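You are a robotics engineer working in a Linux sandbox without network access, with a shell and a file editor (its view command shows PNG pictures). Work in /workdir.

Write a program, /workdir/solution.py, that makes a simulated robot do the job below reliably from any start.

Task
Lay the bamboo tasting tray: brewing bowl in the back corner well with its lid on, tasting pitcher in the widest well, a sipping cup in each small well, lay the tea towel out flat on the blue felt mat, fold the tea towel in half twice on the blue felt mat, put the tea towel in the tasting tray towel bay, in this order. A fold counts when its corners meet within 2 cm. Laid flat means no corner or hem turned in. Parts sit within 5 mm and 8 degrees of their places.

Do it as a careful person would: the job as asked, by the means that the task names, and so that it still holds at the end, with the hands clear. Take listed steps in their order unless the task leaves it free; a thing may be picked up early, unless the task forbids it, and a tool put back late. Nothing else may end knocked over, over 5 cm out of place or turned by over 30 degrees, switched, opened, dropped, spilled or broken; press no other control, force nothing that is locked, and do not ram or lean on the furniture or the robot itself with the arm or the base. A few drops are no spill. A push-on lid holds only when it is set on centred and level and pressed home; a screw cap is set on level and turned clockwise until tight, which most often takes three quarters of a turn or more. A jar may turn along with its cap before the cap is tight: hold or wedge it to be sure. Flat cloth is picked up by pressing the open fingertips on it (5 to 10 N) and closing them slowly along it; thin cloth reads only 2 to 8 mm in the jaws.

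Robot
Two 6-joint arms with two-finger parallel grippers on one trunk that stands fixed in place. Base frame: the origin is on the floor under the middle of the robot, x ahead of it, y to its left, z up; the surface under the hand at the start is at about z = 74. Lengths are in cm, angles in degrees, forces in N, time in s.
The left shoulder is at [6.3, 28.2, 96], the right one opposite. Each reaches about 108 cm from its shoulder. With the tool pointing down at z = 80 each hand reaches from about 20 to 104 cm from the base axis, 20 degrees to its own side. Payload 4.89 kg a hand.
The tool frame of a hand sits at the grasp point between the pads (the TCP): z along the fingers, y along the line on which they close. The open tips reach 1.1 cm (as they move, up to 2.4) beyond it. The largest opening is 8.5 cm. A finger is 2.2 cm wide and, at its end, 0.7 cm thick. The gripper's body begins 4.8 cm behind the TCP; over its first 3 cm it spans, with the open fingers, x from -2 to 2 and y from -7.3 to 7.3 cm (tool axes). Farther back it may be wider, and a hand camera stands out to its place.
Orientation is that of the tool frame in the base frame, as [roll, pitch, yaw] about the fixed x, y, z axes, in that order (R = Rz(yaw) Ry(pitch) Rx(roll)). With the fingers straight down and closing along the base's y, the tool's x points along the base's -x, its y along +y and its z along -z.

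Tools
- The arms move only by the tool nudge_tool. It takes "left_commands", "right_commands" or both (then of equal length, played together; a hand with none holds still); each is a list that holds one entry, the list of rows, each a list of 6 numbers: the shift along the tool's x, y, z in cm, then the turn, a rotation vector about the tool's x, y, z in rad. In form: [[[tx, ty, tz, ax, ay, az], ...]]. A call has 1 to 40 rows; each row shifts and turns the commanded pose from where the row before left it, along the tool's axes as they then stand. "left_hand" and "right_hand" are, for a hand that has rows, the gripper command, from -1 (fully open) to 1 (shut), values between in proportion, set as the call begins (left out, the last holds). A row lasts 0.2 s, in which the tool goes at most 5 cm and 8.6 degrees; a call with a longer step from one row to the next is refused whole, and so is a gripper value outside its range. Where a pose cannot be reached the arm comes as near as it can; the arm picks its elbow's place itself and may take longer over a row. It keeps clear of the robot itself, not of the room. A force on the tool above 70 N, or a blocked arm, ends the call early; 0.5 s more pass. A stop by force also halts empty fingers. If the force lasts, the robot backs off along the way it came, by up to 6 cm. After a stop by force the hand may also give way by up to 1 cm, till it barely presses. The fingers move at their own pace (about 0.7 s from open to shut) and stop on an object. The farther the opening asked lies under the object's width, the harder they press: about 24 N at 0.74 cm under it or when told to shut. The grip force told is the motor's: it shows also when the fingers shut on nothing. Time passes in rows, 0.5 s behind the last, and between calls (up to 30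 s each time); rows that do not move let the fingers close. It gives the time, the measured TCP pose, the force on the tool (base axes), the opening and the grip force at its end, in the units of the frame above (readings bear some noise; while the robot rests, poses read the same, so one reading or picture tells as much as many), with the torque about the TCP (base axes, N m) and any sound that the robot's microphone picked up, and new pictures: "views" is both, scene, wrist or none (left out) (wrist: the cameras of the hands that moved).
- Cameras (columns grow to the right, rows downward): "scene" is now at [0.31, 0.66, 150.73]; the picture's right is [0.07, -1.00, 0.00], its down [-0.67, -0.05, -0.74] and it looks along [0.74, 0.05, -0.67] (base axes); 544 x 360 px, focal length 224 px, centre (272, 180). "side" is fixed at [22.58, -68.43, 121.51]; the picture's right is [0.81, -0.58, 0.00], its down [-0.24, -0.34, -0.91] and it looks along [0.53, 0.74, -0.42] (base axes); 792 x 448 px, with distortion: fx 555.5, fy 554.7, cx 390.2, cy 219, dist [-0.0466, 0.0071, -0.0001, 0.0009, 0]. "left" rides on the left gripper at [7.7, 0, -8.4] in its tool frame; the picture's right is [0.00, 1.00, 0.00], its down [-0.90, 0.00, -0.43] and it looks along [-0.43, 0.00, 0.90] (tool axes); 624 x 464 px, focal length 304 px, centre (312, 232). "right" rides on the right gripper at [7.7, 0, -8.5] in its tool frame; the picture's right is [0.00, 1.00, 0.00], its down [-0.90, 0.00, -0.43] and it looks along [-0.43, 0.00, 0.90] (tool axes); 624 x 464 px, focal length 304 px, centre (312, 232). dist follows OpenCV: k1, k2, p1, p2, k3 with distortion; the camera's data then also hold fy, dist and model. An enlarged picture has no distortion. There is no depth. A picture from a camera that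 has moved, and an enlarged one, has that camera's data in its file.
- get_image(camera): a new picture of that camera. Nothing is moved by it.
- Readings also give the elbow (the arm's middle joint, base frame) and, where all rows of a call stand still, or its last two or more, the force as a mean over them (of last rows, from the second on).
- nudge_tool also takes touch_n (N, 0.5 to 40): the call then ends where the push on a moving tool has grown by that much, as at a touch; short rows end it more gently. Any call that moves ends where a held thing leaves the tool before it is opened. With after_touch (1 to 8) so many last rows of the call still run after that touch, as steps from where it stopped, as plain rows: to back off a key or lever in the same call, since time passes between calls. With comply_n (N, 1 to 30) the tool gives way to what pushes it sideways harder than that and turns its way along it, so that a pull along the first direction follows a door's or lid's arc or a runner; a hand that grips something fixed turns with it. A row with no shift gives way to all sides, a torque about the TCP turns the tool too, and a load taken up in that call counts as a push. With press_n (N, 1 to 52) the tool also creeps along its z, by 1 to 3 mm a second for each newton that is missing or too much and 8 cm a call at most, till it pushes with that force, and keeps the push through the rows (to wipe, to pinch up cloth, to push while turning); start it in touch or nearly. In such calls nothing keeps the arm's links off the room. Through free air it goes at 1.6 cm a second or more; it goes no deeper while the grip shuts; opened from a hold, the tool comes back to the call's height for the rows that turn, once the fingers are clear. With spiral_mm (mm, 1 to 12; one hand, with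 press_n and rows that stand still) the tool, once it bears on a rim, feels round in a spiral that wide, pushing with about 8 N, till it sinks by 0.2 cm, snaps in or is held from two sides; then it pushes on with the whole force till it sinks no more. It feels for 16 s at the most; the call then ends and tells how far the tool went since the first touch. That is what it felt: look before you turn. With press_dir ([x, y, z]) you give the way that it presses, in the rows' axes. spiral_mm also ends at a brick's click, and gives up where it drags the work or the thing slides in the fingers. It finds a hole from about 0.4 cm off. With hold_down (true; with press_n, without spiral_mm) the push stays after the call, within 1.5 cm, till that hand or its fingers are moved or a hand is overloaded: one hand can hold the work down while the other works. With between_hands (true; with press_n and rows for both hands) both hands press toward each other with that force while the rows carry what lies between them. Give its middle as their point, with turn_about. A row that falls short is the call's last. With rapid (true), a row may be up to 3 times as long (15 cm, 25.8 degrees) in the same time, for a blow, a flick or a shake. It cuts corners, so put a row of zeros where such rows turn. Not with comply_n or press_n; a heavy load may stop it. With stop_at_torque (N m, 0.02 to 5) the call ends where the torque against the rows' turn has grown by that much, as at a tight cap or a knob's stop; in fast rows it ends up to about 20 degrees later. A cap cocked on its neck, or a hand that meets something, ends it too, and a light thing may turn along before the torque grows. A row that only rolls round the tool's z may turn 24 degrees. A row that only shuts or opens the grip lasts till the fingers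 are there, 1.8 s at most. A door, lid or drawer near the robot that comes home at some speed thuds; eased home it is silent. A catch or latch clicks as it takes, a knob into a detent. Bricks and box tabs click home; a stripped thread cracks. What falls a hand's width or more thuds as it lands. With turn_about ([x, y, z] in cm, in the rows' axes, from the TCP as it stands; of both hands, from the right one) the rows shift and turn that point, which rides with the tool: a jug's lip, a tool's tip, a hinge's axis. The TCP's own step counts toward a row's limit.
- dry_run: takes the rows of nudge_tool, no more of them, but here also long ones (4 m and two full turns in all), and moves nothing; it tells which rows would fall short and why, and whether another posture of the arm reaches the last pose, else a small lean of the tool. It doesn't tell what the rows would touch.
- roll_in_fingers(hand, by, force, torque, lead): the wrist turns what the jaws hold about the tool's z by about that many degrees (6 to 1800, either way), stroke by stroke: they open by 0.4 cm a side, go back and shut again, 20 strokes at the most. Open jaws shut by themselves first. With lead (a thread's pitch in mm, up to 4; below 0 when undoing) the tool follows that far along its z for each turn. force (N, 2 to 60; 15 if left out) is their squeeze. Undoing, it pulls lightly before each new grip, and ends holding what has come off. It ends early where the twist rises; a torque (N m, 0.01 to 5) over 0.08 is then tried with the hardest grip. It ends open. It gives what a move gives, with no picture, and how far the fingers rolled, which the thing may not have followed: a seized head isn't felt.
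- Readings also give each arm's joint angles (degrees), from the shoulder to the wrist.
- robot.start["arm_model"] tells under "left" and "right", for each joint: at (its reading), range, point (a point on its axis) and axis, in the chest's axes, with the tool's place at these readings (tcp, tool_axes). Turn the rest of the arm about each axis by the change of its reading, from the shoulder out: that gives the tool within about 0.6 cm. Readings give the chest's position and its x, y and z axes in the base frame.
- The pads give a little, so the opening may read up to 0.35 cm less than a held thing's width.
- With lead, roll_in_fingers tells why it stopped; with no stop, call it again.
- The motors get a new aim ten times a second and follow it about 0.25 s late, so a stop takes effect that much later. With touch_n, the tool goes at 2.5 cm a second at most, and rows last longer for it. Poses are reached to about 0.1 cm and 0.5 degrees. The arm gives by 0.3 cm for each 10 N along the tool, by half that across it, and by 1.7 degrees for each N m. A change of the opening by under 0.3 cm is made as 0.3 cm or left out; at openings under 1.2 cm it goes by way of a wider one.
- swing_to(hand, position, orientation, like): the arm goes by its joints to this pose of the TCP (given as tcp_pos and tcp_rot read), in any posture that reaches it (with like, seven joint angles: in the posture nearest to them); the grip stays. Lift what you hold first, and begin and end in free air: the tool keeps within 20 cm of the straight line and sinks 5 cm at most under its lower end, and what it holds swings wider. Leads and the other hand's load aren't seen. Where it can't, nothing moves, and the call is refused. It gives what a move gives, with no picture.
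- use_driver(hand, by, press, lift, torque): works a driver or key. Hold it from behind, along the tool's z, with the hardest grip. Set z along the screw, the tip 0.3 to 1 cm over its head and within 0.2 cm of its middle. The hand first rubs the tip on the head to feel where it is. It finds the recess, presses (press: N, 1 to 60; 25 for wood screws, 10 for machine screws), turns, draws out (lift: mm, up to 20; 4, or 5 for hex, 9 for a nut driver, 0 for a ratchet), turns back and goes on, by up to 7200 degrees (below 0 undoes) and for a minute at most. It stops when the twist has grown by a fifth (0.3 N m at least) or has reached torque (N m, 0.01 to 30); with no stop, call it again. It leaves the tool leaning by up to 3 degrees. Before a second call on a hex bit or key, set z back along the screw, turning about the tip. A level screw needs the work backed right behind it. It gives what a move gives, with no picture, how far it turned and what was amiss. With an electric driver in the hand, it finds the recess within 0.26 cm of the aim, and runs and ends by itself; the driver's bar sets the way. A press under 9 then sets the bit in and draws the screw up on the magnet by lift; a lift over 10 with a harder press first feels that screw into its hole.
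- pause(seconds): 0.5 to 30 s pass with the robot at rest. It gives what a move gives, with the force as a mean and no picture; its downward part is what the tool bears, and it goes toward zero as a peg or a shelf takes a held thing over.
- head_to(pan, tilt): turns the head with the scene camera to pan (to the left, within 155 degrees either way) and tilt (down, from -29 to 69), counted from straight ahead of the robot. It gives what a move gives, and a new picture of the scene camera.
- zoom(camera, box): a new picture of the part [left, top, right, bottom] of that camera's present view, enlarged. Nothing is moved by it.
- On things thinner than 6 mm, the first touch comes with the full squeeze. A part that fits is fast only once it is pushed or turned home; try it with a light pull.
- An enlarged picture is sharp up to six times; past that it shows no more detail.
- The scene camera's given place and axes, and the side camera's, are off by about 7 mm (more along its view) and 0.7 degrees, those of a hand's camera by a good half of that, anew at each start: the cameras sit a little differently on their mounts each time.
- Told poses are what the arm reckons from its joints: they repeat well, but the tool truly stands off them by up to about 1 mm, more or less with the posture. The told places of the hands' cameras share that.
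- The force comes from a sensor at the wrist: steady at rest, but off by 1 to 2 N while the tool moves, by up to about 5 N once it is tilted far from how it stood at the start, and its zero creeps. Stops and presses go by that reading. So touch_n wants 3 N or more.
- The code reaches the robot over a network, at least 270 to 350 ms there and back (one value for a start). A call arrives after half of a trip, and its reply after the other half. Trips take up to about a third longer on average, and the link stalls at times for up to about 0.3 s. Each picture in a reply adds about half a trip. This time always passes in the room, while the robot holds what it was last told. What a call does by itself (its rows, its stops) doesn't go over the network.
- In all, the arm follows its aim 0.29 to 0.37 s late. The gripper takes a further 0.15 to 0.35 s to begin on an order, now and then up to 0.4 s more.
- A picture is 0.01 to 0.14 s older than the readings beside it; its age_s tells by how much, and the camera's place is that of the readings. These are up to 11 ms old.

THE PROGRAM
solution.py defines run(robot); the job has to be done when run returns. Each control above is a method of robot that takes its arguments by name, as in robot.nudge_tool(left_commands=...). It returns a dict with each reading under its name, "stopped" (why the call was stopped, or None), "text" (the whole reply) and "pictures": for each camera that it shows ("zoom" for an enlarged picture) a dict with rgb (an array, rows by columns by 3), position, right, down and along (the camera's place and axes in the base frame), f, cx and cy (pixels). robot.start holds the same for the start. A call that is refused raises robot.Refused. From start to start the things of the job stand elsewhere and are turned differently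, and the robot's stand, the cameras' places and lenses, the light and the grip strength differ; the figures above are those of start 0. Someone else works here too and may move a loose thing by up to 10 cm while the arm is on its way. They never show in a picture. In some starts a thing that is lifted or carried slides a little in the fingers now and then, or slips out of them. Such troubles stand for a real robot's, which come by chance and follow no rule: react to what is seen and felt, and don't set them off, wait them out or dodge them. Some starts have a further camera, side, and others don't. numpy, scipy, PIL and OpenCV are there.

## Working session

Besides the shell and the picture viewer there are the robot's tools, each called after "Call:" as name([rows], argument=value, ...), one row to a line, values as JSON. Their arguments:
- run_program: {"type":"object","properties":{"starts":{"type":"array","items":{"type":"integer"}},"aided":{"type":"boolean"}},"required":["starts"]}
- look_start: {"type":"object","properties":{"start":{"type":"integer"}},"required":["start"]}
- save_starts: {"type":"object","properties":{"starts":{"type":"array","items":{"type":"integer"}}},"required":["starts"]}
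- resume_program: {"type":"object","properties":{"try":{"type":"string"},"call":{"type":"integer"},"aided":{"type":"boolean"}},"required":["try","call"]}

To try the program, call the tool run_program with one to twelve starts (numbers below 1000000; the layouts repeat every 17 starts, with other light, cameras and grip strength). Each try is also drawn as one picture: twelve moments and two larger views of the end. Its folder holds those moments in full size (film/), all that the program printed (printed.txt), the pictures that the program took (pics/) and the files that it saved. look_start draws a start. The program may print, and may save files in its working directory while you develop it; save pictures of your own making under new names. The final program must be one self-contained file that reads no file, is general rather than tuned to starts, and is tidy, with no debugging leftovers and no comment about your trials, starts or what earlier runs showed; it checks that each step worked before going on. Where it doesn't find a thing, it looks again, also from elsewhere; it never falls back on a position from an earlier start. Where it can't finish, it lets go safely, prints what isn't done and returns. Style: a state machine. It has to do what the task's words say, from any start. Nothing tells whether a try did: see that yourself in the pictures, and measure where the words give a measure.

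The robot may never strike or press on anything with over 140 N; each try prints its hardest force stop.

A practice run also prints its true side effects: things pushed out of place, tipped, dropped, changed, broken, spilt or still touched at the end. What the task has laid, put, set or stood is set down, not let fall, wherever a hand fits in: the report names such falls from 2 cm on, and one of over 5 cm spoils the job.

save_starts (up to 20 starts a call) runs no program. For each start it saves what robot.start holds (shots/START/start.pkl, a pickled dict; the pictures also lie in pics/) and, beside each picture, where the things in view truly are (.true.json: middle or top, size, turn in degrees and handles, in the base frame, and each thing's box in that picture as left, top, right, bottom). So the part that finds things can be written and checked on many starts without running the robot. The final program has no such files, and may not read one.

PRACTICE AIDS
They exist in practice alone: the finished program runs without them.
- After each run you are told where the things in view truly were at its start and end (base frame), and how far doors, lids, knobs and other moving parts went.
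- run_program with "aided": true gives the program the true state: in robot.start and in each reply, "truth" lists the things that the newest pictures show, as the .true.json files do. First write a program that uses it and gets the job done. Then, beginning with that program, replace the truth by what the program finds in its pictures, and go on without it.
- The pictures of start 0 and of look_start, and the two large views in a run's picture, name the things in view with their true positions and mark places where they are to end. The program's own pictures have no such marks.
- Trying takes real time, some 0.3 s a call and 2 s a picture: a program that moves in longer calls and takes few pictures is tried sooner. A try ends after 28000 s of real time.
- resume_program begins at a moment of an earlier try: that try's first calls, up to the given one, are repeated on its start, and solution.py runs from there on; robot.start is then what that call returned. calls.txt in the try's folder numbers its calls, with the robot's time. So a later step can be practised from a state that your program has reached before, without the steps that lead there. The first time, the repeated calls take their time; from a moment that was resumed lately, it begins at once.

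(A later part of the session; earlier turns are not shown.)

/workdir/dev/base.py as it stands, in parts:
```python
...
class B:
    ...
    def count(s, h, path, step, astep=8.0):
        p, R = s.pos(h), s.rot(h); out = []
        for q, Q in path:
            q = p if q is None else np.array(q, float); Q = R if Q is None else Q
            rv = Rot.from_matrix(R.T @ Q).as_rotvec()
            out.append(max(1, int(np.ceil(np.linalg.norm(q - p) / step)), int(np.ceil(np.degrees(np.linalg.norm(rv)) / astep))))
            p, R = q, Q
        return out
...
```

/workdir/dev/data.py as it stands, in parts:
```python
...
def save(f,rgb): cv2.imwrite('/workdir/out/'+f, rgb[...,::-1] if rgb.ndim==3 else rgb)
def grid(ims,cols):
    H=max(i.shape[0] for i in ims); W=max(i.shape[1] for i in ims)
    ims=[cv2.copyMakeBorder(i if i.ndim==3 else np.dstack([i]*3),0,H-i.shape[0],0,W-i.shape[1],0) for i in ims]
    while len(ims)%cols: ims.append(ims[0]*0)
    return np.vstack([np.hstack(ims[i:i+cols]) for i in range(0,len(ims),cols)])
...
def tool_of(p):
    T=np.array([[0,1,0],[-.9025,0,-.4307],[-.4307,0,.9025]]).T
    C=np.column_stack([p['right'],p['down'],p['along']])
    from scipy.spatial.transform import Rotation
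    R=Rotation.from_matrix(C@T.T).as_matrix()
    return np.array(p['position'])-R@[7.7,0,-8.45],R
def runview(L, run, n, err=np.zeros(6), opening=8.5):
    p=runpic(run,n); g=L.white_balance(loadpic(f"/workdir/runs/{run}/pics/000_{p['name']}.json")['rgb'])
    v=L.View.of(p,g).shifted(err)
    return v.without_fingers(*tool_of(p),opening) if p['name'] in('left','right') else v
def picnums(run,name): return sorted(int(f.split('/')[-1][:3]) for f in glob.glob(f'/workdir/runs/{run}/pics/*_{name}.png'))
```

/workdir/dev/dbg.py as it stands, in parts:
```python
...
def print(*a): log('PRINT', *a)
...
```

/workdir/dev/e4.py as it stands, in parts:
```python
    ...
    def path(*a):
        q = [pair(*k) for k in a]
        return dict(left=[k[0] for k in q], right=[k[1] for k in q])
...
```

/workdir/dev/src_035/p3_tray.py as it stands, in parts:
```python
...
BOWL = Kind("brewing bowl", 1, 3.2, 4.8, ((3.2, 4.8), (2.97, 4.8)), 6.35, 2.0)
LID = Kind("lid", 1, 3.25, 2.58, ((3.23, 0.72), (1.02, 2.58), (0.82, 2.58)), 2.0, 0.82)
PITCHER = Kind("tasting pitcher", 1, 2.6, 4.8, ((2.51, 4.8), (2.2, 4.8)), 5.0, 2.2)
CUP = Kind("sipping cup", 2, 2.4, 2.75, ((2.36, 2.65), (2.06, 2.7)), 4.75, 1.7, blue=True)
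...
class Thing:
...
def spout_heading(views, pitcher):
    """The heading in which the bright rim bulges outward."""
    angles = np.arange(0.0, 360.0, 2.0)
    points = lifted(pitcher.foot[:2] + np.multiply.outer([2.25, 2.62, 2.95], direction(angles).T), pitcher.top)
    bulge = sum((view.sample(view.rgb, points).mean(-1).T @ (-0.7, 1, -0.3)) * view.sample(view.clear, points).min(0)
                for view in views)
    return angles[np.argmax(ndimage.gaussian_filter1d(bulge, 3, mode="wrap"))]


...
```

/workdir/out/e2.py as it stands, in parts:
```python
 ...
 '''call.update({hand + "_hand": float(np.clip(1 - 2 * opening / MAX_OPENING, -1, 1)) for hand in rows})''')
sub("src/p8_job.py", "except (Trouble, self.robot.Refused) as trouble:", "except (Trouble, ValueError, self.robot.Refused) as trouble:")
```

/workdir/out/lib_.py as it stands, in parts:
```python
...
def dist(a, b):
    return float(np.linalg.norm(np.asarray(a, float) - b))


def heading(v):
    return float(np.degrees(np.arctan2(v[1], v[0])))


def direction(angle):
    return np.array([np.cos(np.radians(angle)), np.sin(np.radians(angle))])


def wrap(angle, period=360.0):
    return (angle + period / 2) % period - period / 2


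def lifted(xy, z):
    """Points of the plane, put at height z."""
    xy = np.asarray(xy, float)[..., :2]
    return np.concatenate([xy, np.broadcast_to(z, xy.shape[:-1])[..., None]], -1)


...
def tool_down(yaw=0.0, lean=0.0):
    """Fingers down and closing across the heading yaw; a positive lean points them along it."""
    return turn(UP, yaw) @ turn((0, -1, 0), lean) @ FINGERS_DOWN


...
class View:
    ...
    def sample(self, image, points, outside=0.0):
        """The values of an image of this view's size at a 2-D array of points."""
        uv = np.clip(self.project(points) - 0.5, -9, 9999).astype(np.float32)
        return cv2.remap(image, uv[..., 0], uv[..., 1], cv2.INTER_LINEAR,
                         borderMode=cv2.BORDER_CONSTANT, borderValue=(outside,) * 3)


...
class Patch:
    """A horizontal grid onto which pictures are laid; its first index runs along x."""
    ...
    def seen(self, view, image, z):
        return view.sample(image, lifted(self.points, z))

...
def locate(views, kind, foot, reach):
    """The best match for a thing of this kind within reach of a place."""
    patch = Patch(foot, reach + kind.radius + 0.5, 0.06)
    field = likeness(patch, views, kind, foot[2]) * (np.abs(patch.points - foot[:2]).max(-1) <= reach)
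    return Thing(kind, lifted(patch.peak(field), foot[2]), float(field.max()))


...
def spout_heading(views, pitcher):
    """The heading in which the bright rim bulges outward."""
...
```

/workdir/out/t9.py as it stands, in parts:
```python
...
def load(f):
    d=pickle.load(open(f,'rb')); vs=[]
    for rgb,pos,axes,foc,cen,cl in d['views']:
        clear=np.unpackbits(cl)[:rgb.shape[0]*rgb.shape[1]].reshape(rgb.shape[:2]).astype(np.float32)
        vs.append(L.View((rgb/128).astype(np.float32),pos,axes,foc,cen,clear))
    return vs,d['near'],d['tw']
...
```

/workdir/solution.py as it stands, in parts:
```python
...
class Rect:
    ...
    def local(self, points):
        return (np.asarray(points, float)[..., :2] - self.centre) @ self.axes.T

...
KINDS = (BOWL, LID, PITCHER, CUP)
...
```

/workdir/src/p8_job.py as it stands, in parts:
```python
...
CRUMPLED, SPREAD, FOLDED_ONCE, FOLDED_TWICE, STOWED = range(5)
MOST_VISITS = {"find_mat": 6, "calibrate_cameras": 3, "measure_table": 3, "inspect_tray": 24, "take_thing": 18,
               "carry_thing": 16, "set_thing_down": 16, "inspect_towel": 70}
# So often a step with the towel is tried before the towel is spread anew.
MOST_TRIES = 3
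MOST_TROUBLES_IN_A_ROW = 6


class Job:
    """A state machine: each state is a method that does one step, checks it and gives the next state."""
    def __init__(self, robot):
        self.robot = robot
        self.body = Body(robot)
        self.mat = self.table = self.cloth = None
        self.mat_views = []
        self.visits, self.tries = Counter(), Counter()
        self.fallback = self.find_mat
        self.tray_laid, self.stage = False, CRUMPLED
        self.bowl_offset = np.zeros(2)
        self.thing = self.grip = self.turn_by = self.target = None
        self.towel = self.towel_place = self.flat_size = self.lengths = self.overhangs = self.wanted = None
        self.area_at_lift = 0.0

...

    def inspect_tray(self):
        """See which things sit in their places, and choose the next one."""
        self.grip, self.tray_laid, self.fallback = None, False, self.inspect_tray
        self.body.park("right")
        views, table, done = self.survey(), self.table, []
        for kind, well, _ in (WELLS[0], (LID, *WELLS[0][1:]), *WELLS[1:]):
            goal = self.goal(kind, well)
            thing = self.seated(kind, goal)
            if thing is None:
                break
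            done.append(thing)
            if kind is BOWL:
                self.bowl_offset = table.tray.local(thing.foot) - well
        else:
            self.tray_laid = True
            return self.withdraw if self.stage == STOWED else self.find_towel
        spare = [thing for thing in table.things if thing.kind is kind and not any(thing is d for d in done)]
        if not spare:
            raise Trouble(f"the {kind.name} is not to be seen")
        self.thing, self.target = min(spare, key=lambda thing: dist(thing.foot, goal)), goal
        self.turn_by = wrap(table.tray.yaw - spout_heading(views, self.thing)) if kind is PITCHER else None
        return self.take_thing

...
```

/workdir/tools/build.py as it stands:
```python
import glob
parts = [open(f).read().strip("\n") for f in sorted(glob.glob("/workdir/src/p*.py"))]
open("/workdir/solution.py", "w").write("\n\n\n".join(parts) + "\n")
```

View /workdir/out/m.png

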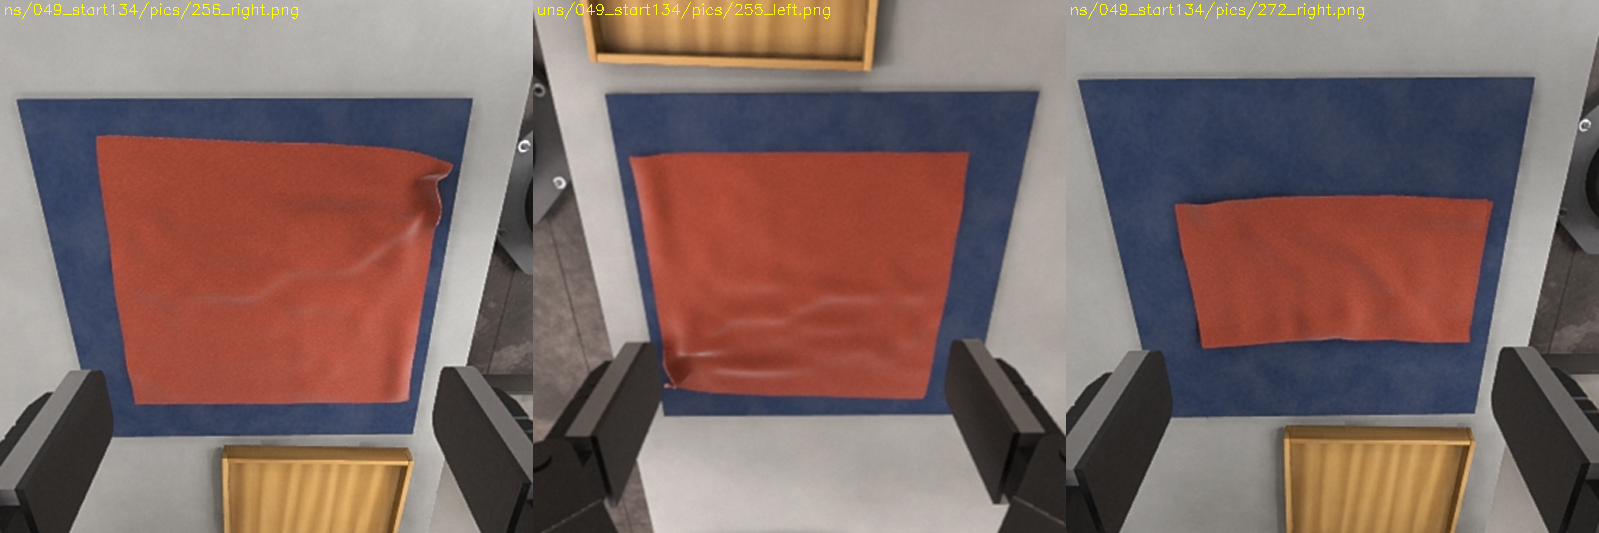

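```bash
cd /workdir && cat > out/t52.py <<'EOF'
import sys; sys.path.insert(0,'/workdir/out')
from t50 import *
R=pickle.load(open('/workdir/out/seats.pkl','rb'))
def yl(Rm):
    # yaw, lean of tool
    y=Rm[:,1]; yaw=L.wrap(L.heading(y[:2])-90); 
    best=min(range(-50,51),key=lambda l:np.abs(L.tool_down(yaw,l)-Rm).sum()); return round(yaw),best
def between(run,a,b):
    out=[]
    for n in picnums(run,'left'):
        if a<n<b:
            pos,Rm=tool_of(json.load(open(f'/workdir/runs/{run}/pics/{n:03d}_left.json'))); out.append((n,pos,yl(Rm)))
    return out
if __name__=='__main__':
  for run,v in R.items():
    if v is None: print(run,None); continue
    err,mc,S=v; line=run[-3:]
    for name,w in (('brewing bowl',(5,13.5)),('lid',(5,13.5)),('tasting pitcher',(5,6.8))):
        for i,s in enumerate(S):
            t=[t for t in s['things'] if t[0]==name and L.dist(t[2],w)<1]
            if t:
                t=t[0]; b=between(run,S[i-1]['g'][-1],s['g'][0]); d=t[2]-w
                if name=='lid': d=d-bowl
                if name=='brewing bowl': bowl=d
                line+=' | %s %5.2f %5.2f g%s r%s'%(name[-4:],*d,b[0][2],b[-1][2][0])
                if t[3] is not None: line+=' sp%3d(%3d)'%(L.wrap(t[3]-s['tray'][1]),L.wrap([x for x in S[i-1]['things'] if x[0]==name][0][3]))
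                break
    print(line)
EOF
python out/t52.py
```

```text
110 | bowl -0.00  0.10 g(-90, -25) r-90 | lid  0.03  0.09 g(-75, -15) r-90 | cher  0.05 -0.06 g(-60, 0) r-58 sp -1( -2)
111 | bowl  0.30  0.12 g(-105, -25) r-90 | lid  0.12  0.15 g(-60, -20) r-90 | cher -0.05  0.05 g(-75, -5) r-72 sp -3( -2)
112 | bowl -0.11  0.02 g(-75, -20) r-75 | lid  0.02 -0.05 g(-105, -15) r-90 | cher -0.06 -0.09 g(-75, 0) r-70 sp -1(-10)
113 | bowl -0.04  0.16 g(-105, -30) r-90 | lid -0.01  0.08 g(-75, -25) r-90 | cher -0.12  0.02 g(-90, -15) r-85 sp -5( -4)
114 | bowl  0.19  0.09 g(-105, -20) r-90 | lid -0.03  0.03 g(-90, -10) r-90 | cher -0.08  0.05 g(-60, 0) r-71 sp  0(  8)
115 | bowl -0.09  0.04 g(-75, -20) r-75 | lid -0.07  0.02 g(-90, -15) r-90 | cher -0.06 -0.07 g(-60, -5) r-66 sp  0( 10)
116 | bowl -0.12  0.10 g(-75, -30) r-75 | lid -0.06  0.10 g(-105, -25) r-90 | cher -0.06  0.08 g(-90, -10) r-96 sp -5(  4)
117 | bowl -0.13  0.10 g(-75, -30) r-75 | lid  0.03  0.02 g(-60, -15) r-75 | cher  0.01 -0.08 g(-60, 0) r-58 sp -4( -4)
118 | bowl -0.11  0.12 g(-75, -20) r-75 | lid -0.13  0.08 g(-90, -10) r-90 | cher -0.09 -0.08 g(-90, 0) r-65 sp  0(-26)
119 | bowl  0.08  0.07 g(-90, -25) r-90 | lid -0.00 -0.04 g(-105, -10) r-90 | cher -0.03 -0.06 g(-75, 0) r-72 sp -4( -4)
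120 | bowl -0.14  0.17 g(-75, -30) r-90 | lid -0.05  0.00 g(-75, -30) r-75 | cher -0.18  0.07 g(-90, -15) r-80 sp -3( -6)
121 | bowl -0.05  0.05 g(-75, -20) r-75 | lid  0.00 -0.03 g(-165, -20) r-120 | cher -0.02  0.00 g(-90, -5) r-78 sp -6( -8)
122 | bowl -0.11  0.07 g(-90, -30) r-90 | lid -0.08 -0.01 g(-90, -25) r-90 | cher -0.11 -0.03 g(-75, -10) r-75 sp  0( -6)
123 | bowl -0.18  0.01 g(-135, -25) r-90 | lid -0.09  0.05 g(-75, -25) r-75 | cher -0.18  0.01 g(-60, -10) r-72 sp -3( 14)
124 | bowl -0.07  0.11 g(-105, -40) r-90 | lid -0.05  0.11 g(-105, -25) r-90 | cher -0.06  0.11 g(-90, -10) r-94 sp -3(  0)
125 | bowl  0.15 -0.02 g(-105, -25) r-90 | lid  0.07  0.01 g(-105, -20) r-90 | cher  0.01  0.06 g(-60, -5) r-67 sp  0(  6)
126 | bowl -0.07  0.05 g(-75, -25) r-90 | lid -0.14  0.09 g(-90, -25) r-90 | cher -0.05  0.00 g(-75, -10) r-67 sp -5( -6)
127 | bowl -0.15  0.02 g(-90, -25) r-90 | lid -0.06 -0.03 g(-60, -15) r-90 | cher -0.13 -0.06 g(-60, 0) r-58 sp -1( -2)
128 | bowl -0.10  0.19 g(-106, -25) r-90 | lid -0.01  0.01 g(-60, -20) r-90 | cher -0.11 -0.04 g(-75, -5) r-70 sp -3( -4)
129 | bowl -0.18  0.02 g(-75, -20) r-75 | lid -0.07  0.04 g(-105, -15) r-90 | cher -0.04  0.04 g(-75, 0) r-67 sp  6(-12)
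130 | bowl -0.05  0.11 g(-105, -30) r-90 | lid -0.04  0.03 g(-75, -25) r-90 | cher -0.13  0.03 g(-90, -15) r-83 sp -3( -6)
131 | bowl  0.02  0.20 g(-105, -20) r-90 | lid  0.07  0.03 g(-90, -10) r-90 | cher  0.04  0.04 g(-60, 0) r-71 sp -5(  6)
132 | bowl  0.04  0.03 g(-120, -25) r-120 | lid -0.04  0.05 g(-90, -15) r-90 | cher -0.12 -0.06 g(-60, -5) r-64 sp -2(  8)
133 | bowl -0.09  0.02 g(-75, -30) r-75 | lid  0.01  0.15 g(-105, -25) r-90 | cher -0.01  0.01 g(-90, -10) r-94 sp  0(  2)
134 | bowl  0.03  0.06 g(-75, -30) r-75 | lid  0.14  0.00 g(-60, -15) r-75 | cher  0.10 -0.00 g(-120, -20) r-114 sp -2( -8)
135 | bowl -0.25  0.07 g(-60, -15) r-60 | lid -0.22  0.10 g(-90, -10) r-90 | cher -0.18  0.02 g(-90, 0) r-62 sp  1(-30)
136 | bowl -0.15 -0.13 g(-75, -30) r-75 | lid -0.16  0.02 g(-105, -10) r-90 | cher -0.01  0.19 g(-60, 0) r-57 sp  0( -4)
137 | bowl -0.02  0.14 g(-90, -30) r-90 | lid -0.03  0.01 g(-105, -30) r-90 | cher -0.10  0.12 g(-90, -15) r-78 sp  0(-10)
138 | bowl -0.04  0.06 g(-75, -20) r-75 | lid  0.05 -0.04 g(-165, -20) r-120 | cher -0.03  0.01 g(-90, -5) r-76 sp -1(-10)
139 | bowl -0.01  0.05 g(-90, -30) r-90 | lid -0.06  0.07 g(-90, -25) r-90 | cher -0.10 -0.06 g(-75, -10) r-73 sp  5( -8)
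140 | bowl  0.05  0.05 g(-135, -25) r-90 | lid  0.02  0.08 g(-75, -25) r-75 | cher -0.09 -0.03 g(-60, -10) r-70 sp -3( 12)
141 | bowl -0.14  0.16 g(-105, -30) r-90 | lid -0.02 -0.03 g(-105, -25) r-90 | cher -0.18  0.02 g(-90, -10) r-96 sp -5(  2)
142 | bowl -0.02  0.25 g(-105, -25) r-90 | lid -0.03  0.10 g(-105, -20) r-90 | cher -0.06  0.05 g(-60, -5) r-68 sp -4(  4)
143 | bowl -0.06  0.13 g(-75, -25) r-90 | lid -0.13  0.14 g(-90, -25) r-90 | cher -0.10 -0.05 g(-75, -10) r-66 sp -1( -8)
144 | bowl -0.06  0.04 g(-90, -25) r-90 | lid -0.01 -0.06 g(-75, -15) r-75 | cher -0.08  0.04 g(-120, -40) r-118 sp -3( -2)
145 | bowl -0.32  0.03 g(-105, -25) r-90 | lid  0.03 -0.06 g(-60, -20) r-75 | cher -0.09 -0.07 g(-75, -5) r-72 sp -3( -2)
```

```bash
cd /workdir && cat > out/t53.py <<'EOF'
import sys; sys.path.insert(0,'/workdir/out')
from t52 import *
TR0=dict(zip(range(134,146),(-5,-25,-3,-7,-10,-4,12,0,4,-6,-2,-4)))
TR1=dict(zip(range(134,146),(-4,2,0,4,4,2,2,-6,-2,5,-1,0)))
D={}
for run,v in R.items():
    s0=int(run[-3:])
    if s0 not in TR0: continue
    err,mc,S=v
    for i,s in enumerate(S):
        t=[t for t in s['things'] if t[0]=='tasting pitcher' and L.dist(t[2],(5,6.8))<1]
        if t:
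            b=between(run,S[i-1]['g'][-1],s['g'][0]); foot=[x for x in S[i-1]['things'] if x[0]=='tasting pitcher'][0][1]
            D[s0]=dict(foot=foot,before=[runview(L,run,n,err) for n in S[i-1]['g']],
                close=[runview(L,run,n,err,op) for (n,_,_),op in zip(b,(8.5,6.8,5.0))],
                foot1=t[0][1],after=[runview(L,run,n,err) for n in s['g']],t0=TR0[s0],t1=TR1[s0])
            break
pickle.dump(D,open('/workdir/out/spout.pkl','wb'))
ims=[]
for s0,d in D.items():
    for v in (*d['close'][:2],d['before'][1]):
        th=L.locate([v],L.PITCHER,d['foot'],1.0); P=L.Patch(th.foot,3.6,.04)
        im=u8(P.seen(v,v.rgb,th.top))[::-1,::-1].copy(); cv2.putText(im,'%d %d %d'%(s0,d['t0'],L.wrap(L.spout_heading([v],th))),(2,12),0,.45,(255,0,0)); ims.append(im)
save('m.png',grid(ims,9))
EOF
python out/t53.py
```

```text
(no output)
```

View /workdir/out/m.png

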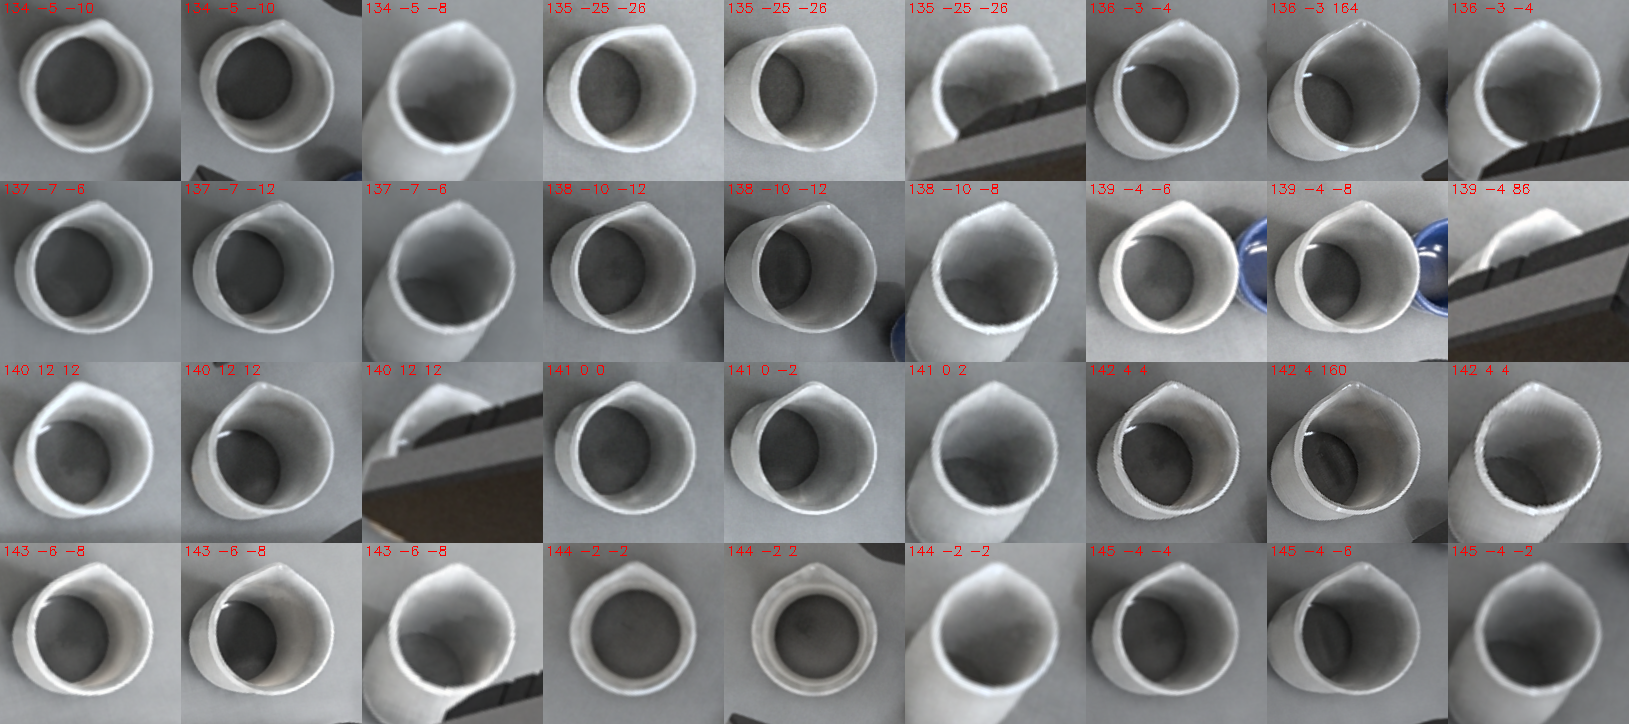

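```bash
cd /workdir && cat > out/t54.py <<'EOF'
import sys; sys.path.insert(0,'/workdir/out')
from t50 import *
from scipy import ndimage
from itertools import product
D=pickle.load(open('/workdir/out/spout.pkl','rb'))
def est(views,foot,radii,w,dz,sig):
    angles=np.arange(0.,360.,1.)
    pts=L.lifted(foot[:2]+np.multiply.outer(radii,L.direction(angles).T),foot[2]+4.8+dz)
    b=sum((v.sample(v.rgb,pts).mean(-1).T@w)*v.sample(v.clear,pts).min(0) for v in views)
    return angles[np.argmax(ndimage.gaussian_filter1d(b,sig,mode='wrap'))]
res=[]
for radii,w in (([2.25,2.62,2.95],(-.7,1,-.3)),([2.25,2.7,3.05],(-.7,1,-.3)),([2.3,2.65,3.1],(-.5,1,-.5)),([2.25,2.6,2.75,3.1],(-.7,.5,.5,-.3)),([2.25,2.62,2.95],(-.3,1,-.7))):
  for dz,sig in product((-.1,0,.1,.2,.3),(4,6,9)):
    e0=[L.wrap(est(d['before'],d['foot'],radii,w,dz,sig)-d['t0']) for d in D.values()]
    e1=[L.wrap(est(d['after'],d['foot1'],radii,w,dz,sig)-d['t1']) for d in D.values()]
    res.append((np.sqrt(np.mean(np.square(e0+e1))),radii,w,dz,sig,e0,e1))
res.sort(key=lambda r:r[0])
for r in res[:8]+[r for r in res if r[3]==0 and r[4]==6 and r[1]==[2.25,2.62,2.95]]: print(round(r[0],2),*r[1:5],[int(x) for x in r[5]],[int(x) for x in r[6]])
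EOF
python out/t54.py
```

```text
1.14 [2.3, 2.65, 3.1] (-0.5, 1, -0.5) -0.1 9 [-2, -2, -1, 0, 1, -3, -1, 1, 0, -1, -1, 0] [1, 1, 0, 2, 0, 1, 0, 0, 0, -1, 0, 0]
1.24 [2.25, 2.7, 3.05] (-0.7, 1, -0.3) -0.1 6 [-3, -2, -1, 0, 0, -3, -1, 1, 1, -2, 0, 0] [0, 0, -1, 1, 0, 0, 0, -1, -1, -1, -1, -1]
1.27 [2.25, 2.6, 2.75, 3.1] (-0.7, 0.5, 0.5, -0.3) -0.1 6 [-3, -2, -1, 0, 0, -3, -1, 1, 1, -2, 0, 0] [0, -1, -1, 1, 0, 0, -1, -1, -1, -1, -1, -1]
1.29 [2.25, 2.62, 2.95] (-0.3, 1, -0.7) 0 9 [-2, -3, 1, -1, 1, -2, 0, 2, 1, 0, 0, 2] [1, 1, 0, 1, -1, 0, -1, 0, 0, -2, -1, -1]
1.35 [2.3, 2.65, 3.1] (-0.5, 1, -0.5) 0 9 [-4, -2, 0, 0, 0, -3, 0, 1, 1, -1, 0, 0] [0, 0, -1, 0, -1, -1, -1, -1, -1, -2, -1, -1]
1.38 [2.3, 2.65, 3.1] (-0.5, 1, -0.5) -0.1 6 [-1, -3, -1, 1, 2, -3, -1, 2, 1, -1, -1, 2] [1, 0, 0, 2, 0, 1, 0, 0, 0, -1, -1, -1]
1.41 [2.25, 2.7, 3.05] (-0.7, 1, -0.3) -0.1 9 [-4, -2, -1, -2, -1, -3, -1, 0, 0, -2, 0, -1] [0, 0, -1, 1, -1, 0, 0, 0, -1, -1, -1, -1]
1.44 [2.25, 2.6, 2.75, 3.1] (-0.7, 0.5, 0.5, -0.3) -0.1 9 [-4, -2, -1, -2, 0, -3, -1, 0, 0, -2, -1, -1] [0, -1, -1, 1, -1, 0, 0, -1, -1, -1, -1, -1]
1.91 [2.25, 2.62, 2.95] (-0.3, 1, -0.7) 0 6 [-1, -4, 1, -2, 2, -2, 1, 3, 2, 0, 0, 3] [1, 1, 0, 0, -1, 0, -3, -1, -1, -4, -1, -2]
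2.33 [2.25, 2.62, 2.95] (-0.7, 1, -0.3) 0 6 [-2, -5, 0, -3, 1, -3, 1, 1, 1, -1, 0, 2] [-1, -2, -2, -1, -2, -2, -3, -3, -3, -4, -2, -3]
```

```bash
cd /workdir && cat > out/ed50.py <<'EOF'
def sub(path, old, new):
    s = open(path).read()
    assert s.count(old) == 1, (path, old, s.count(old))
    open(path, "w").write(s.replace(old, new))

sub("src/p3_tray.py",
'''    angles = np.arange(0.0, 360.0, 2.0)
    points = lifted(pitcher.foot[:2] + np.multiply.outer([2.25, 2.62, 2.95], direction(angles).T), pitcher.top)
    bulge = sum((view.sample(view.rgb, points).mean(-1).T @ (-0.7, 1, -0.3)) * view.sample(view.clear, points).min(0)
                for view in views)
    return angles[np.argmax(ndimage.gaussian_filter1d(bulge, 3, mode="wrap"))]
''',
'''    angles = np.arange(360.0)
    points = lifted(pitcher.foot[:2] + np.multiply.outer([2.3, 2.65, 3.1], direction(angles).T), pitcher.top - 0.1)
    bulge = sum((view.sample(view.rgb, points).mean(-1).T @ (-0.5, 1, -0.5)) * view.sample(view.clear, points).min(0)
                for view in views)
    return angles[np.argmax(ndimage.gaussian_filter1d(bulge, 9, mode="wrap"))]
''')
sub("src/p8_job.py",
'''MOST_TROUBLES_IN_A_ROW = 6
''',
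'''MOST_TROUBLES_IN_A_ROW = 6
# A thing that has just been set down is set again if it is farther off its well's middle, or its spout more turned.
NEAT_OFFSETS, NEAT_TURN = {BOWL: 0.22, LID: 0.38, PITCHER: 0.3, CUP: 0.3}, 4.5
''')
sub("src/p8_job.py",
'''        self.bowl_offset = np.zeros(2)
''',
'''        self.bowl_offset, self.placings = np.zeros(2), []
''')
sub("src/p8_job.py",
'''    def inspect_tray(self):
''',
'''    def is_askew(self, thing, well, views):
        """Whether a thing is the last one set down and is worth setting again, to be well within the limits."""
        tray, placing = self.table.tray, (thing.kind, well)
        if self.placings[-1:] != [placing] or self.placings.count(placing) >= MOST_TRIES:
            return False
        return (dist(tray.local(thing.foot), well) > NEAT_OFFSETS[thing.kind]
                or thing.kind is PITCHER and abs(wrap(tray.yaw - spout_heading(views, thing))) > NEAT_TURN)

    def inspect_tray(self):
''')
sub("src/p8_job.py",
'''            if thing is None:
                break
            done.append(thing)
''',
'''            if thing is None or self.is_askew(thing, well, views):
                break
            done.append(thing)
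''')
sub("src/p8_job.py",
'''            self.tray_laid = True
            return self.withdraw''',
'''            self.tray_laid, self.placings = True, []
            return self.withdraw''')
sub("src/p8_job.py",
'''        self.thing, self.target = min(spare, key=lambda thing: dist(thing.foot, goal)), goal
''',
'''        self.placings.append((kind, well))
        self.thing, self.target = min(spare, key=lambda thing: dist(thing.foot, goal)), goal
''')
sub("src/p8_job.py",
'''# So often a step with the towel is tried before the towel is spread anew.
''',
'''# So often a thing is set down for neatness' sake, and a step with the towel is tried before it is spread anew.
''')
EOF
cp -r src dev/src_049 && python out/ed50.py && python tools/build.py && awk 'length>120' solution.py | wc -l && cat tools/exp.sh
cat > out/t55.py <<'EOF'
import sys; sys.path.insert(0,'/workdir/out')
from t50 import *
R=pickle.load(open('/workdir/out/seats.pkl','rb'))
for run,(err,mc,S) in R.items():
    o=[]
    for s in (S[0],S[-3],S[-1]):
        t=[t for t in s['things'] if t[0]=='tasting pitcher'][0]
        vs=[runview(L,run,n,err) for n in s['g']]
        o.append('%d/%d'%(L.wrap(t[3]),L.wrap(L.spout_heading(vs,L.Thing(L.PITCHER,t[1])))))
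    print(run[-3:],*o,end=' | ')
EOF
python out/t55.py
```

```text
0
#!/bin/bash
# exp.sh file... : all src, plus helpers and the experiment
cd /workdir; cat src/p*.py dev/dbg.py "$@" > solution.py; python3 -m py_compile solution.py && date
110 -2/-2 -2/0 -2/0 | 111 0/-2 -2/0 -4/-1 | 112 -10/-10 -6/-4 -6/-4 | 113 -4/-6 -4/0 -6/0 | 114 8/6 -4/-3 -4/-3 | 115 10/8 4/3 4/4 | 116 4/3 -8/-5 -8/-5 | 117 -6/-5 -6/-3 -4/-3 | 118 -28/-26 -2/-1 -2/0 | 119 -4/-5 -6/-1 -4/-1 | 120 -8/-6 0/4 0/4 | 121 -8/-9 -2/2 -2/2 | 122 -4/-5 -6/-4 -8/-4 | 123 14/12 -2/0 -4/-1 | 124 0/0 -8/-4 -6/-3 | 125 6/4 -2/0 -2/1 | 126 -6/-6 -4/1 0/1 | 127 0/-1 -2/0 -2/0 | 128 -4/-3 -2/1 -2/1 | 129 -12/-11 2/-1 2/0 | 130 -6/-5 -2/2 0/3 | 131 8/6 -8/-3 -6/-3 | 132 8/8 2/5 2/5 | 133 2/1 -2/1 -4/1 | 134 -4/-4 -4/-3 -4/-4 | 135 -30/-28 0/3 0/3 | 136 -2/-4 -2/0 -2/-1 | 137 -8/-7 4/6 2/5 | 138 -10/-9 2/4 2/4 | 139 -8/-7 0/3 0/3 | 140 12/11 -2/2 -2/2 | 141 0/1 -10/-6 -8/-6 | 142 6/4 -6/-2 -6/-3 | 143 -6/-7 0/4 2/4 | 144 -2/-2 -4/-1 -2/-1 | 145 -2/-4 -2/0 -2/-1 | 
```

```bash
cd /workdir && python - <<'EOF'
s=open('src/p8_job.py').read()
old='''"inspect_tray": 24, "take_thing": 18,
               "carry_thing": 16, "set_thing_down": 16,'''
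assert old in s
open('src/p8_job.py','w').write(s.replace(old,'''"inspect_tray": 30, "take_thing": 24,
               "carry_thing": 20, "set_thing_down": 20,'''))
EOF
cat > dev/x50.py <<'EOF'

NEAT_OFFSETS = dict.fromkeys(KINDS, -1.0)
MOST_TRIES = 2
class TrayJob(Job):
    def is_askew(self, thing, well, views):
        if self.placings[-1:] == [(thing.kind, well)]:
            t = self.table.tray
            self.log.append('%s %s%s' % (thing.kind.name[-4:], np.round(t.local(thing.foot) - well, 2), ' sp %.0f' % wrap(spout_heading(views, thing) - t.yaw) if thing.kind is PITCHER else ''))
        return super().is_askew(thing, well, views)
    def find_towel(self):
        return None
def run(robot):
    job = TrayJob(robot); job.log = []
    job.run()
    open('log.txt', 'w').write('; '.join(job.log))
EOF
cat src/p*.py dev/x50.py > solution.py && python -m py_compile solution.py
```

```text
(no output)
```

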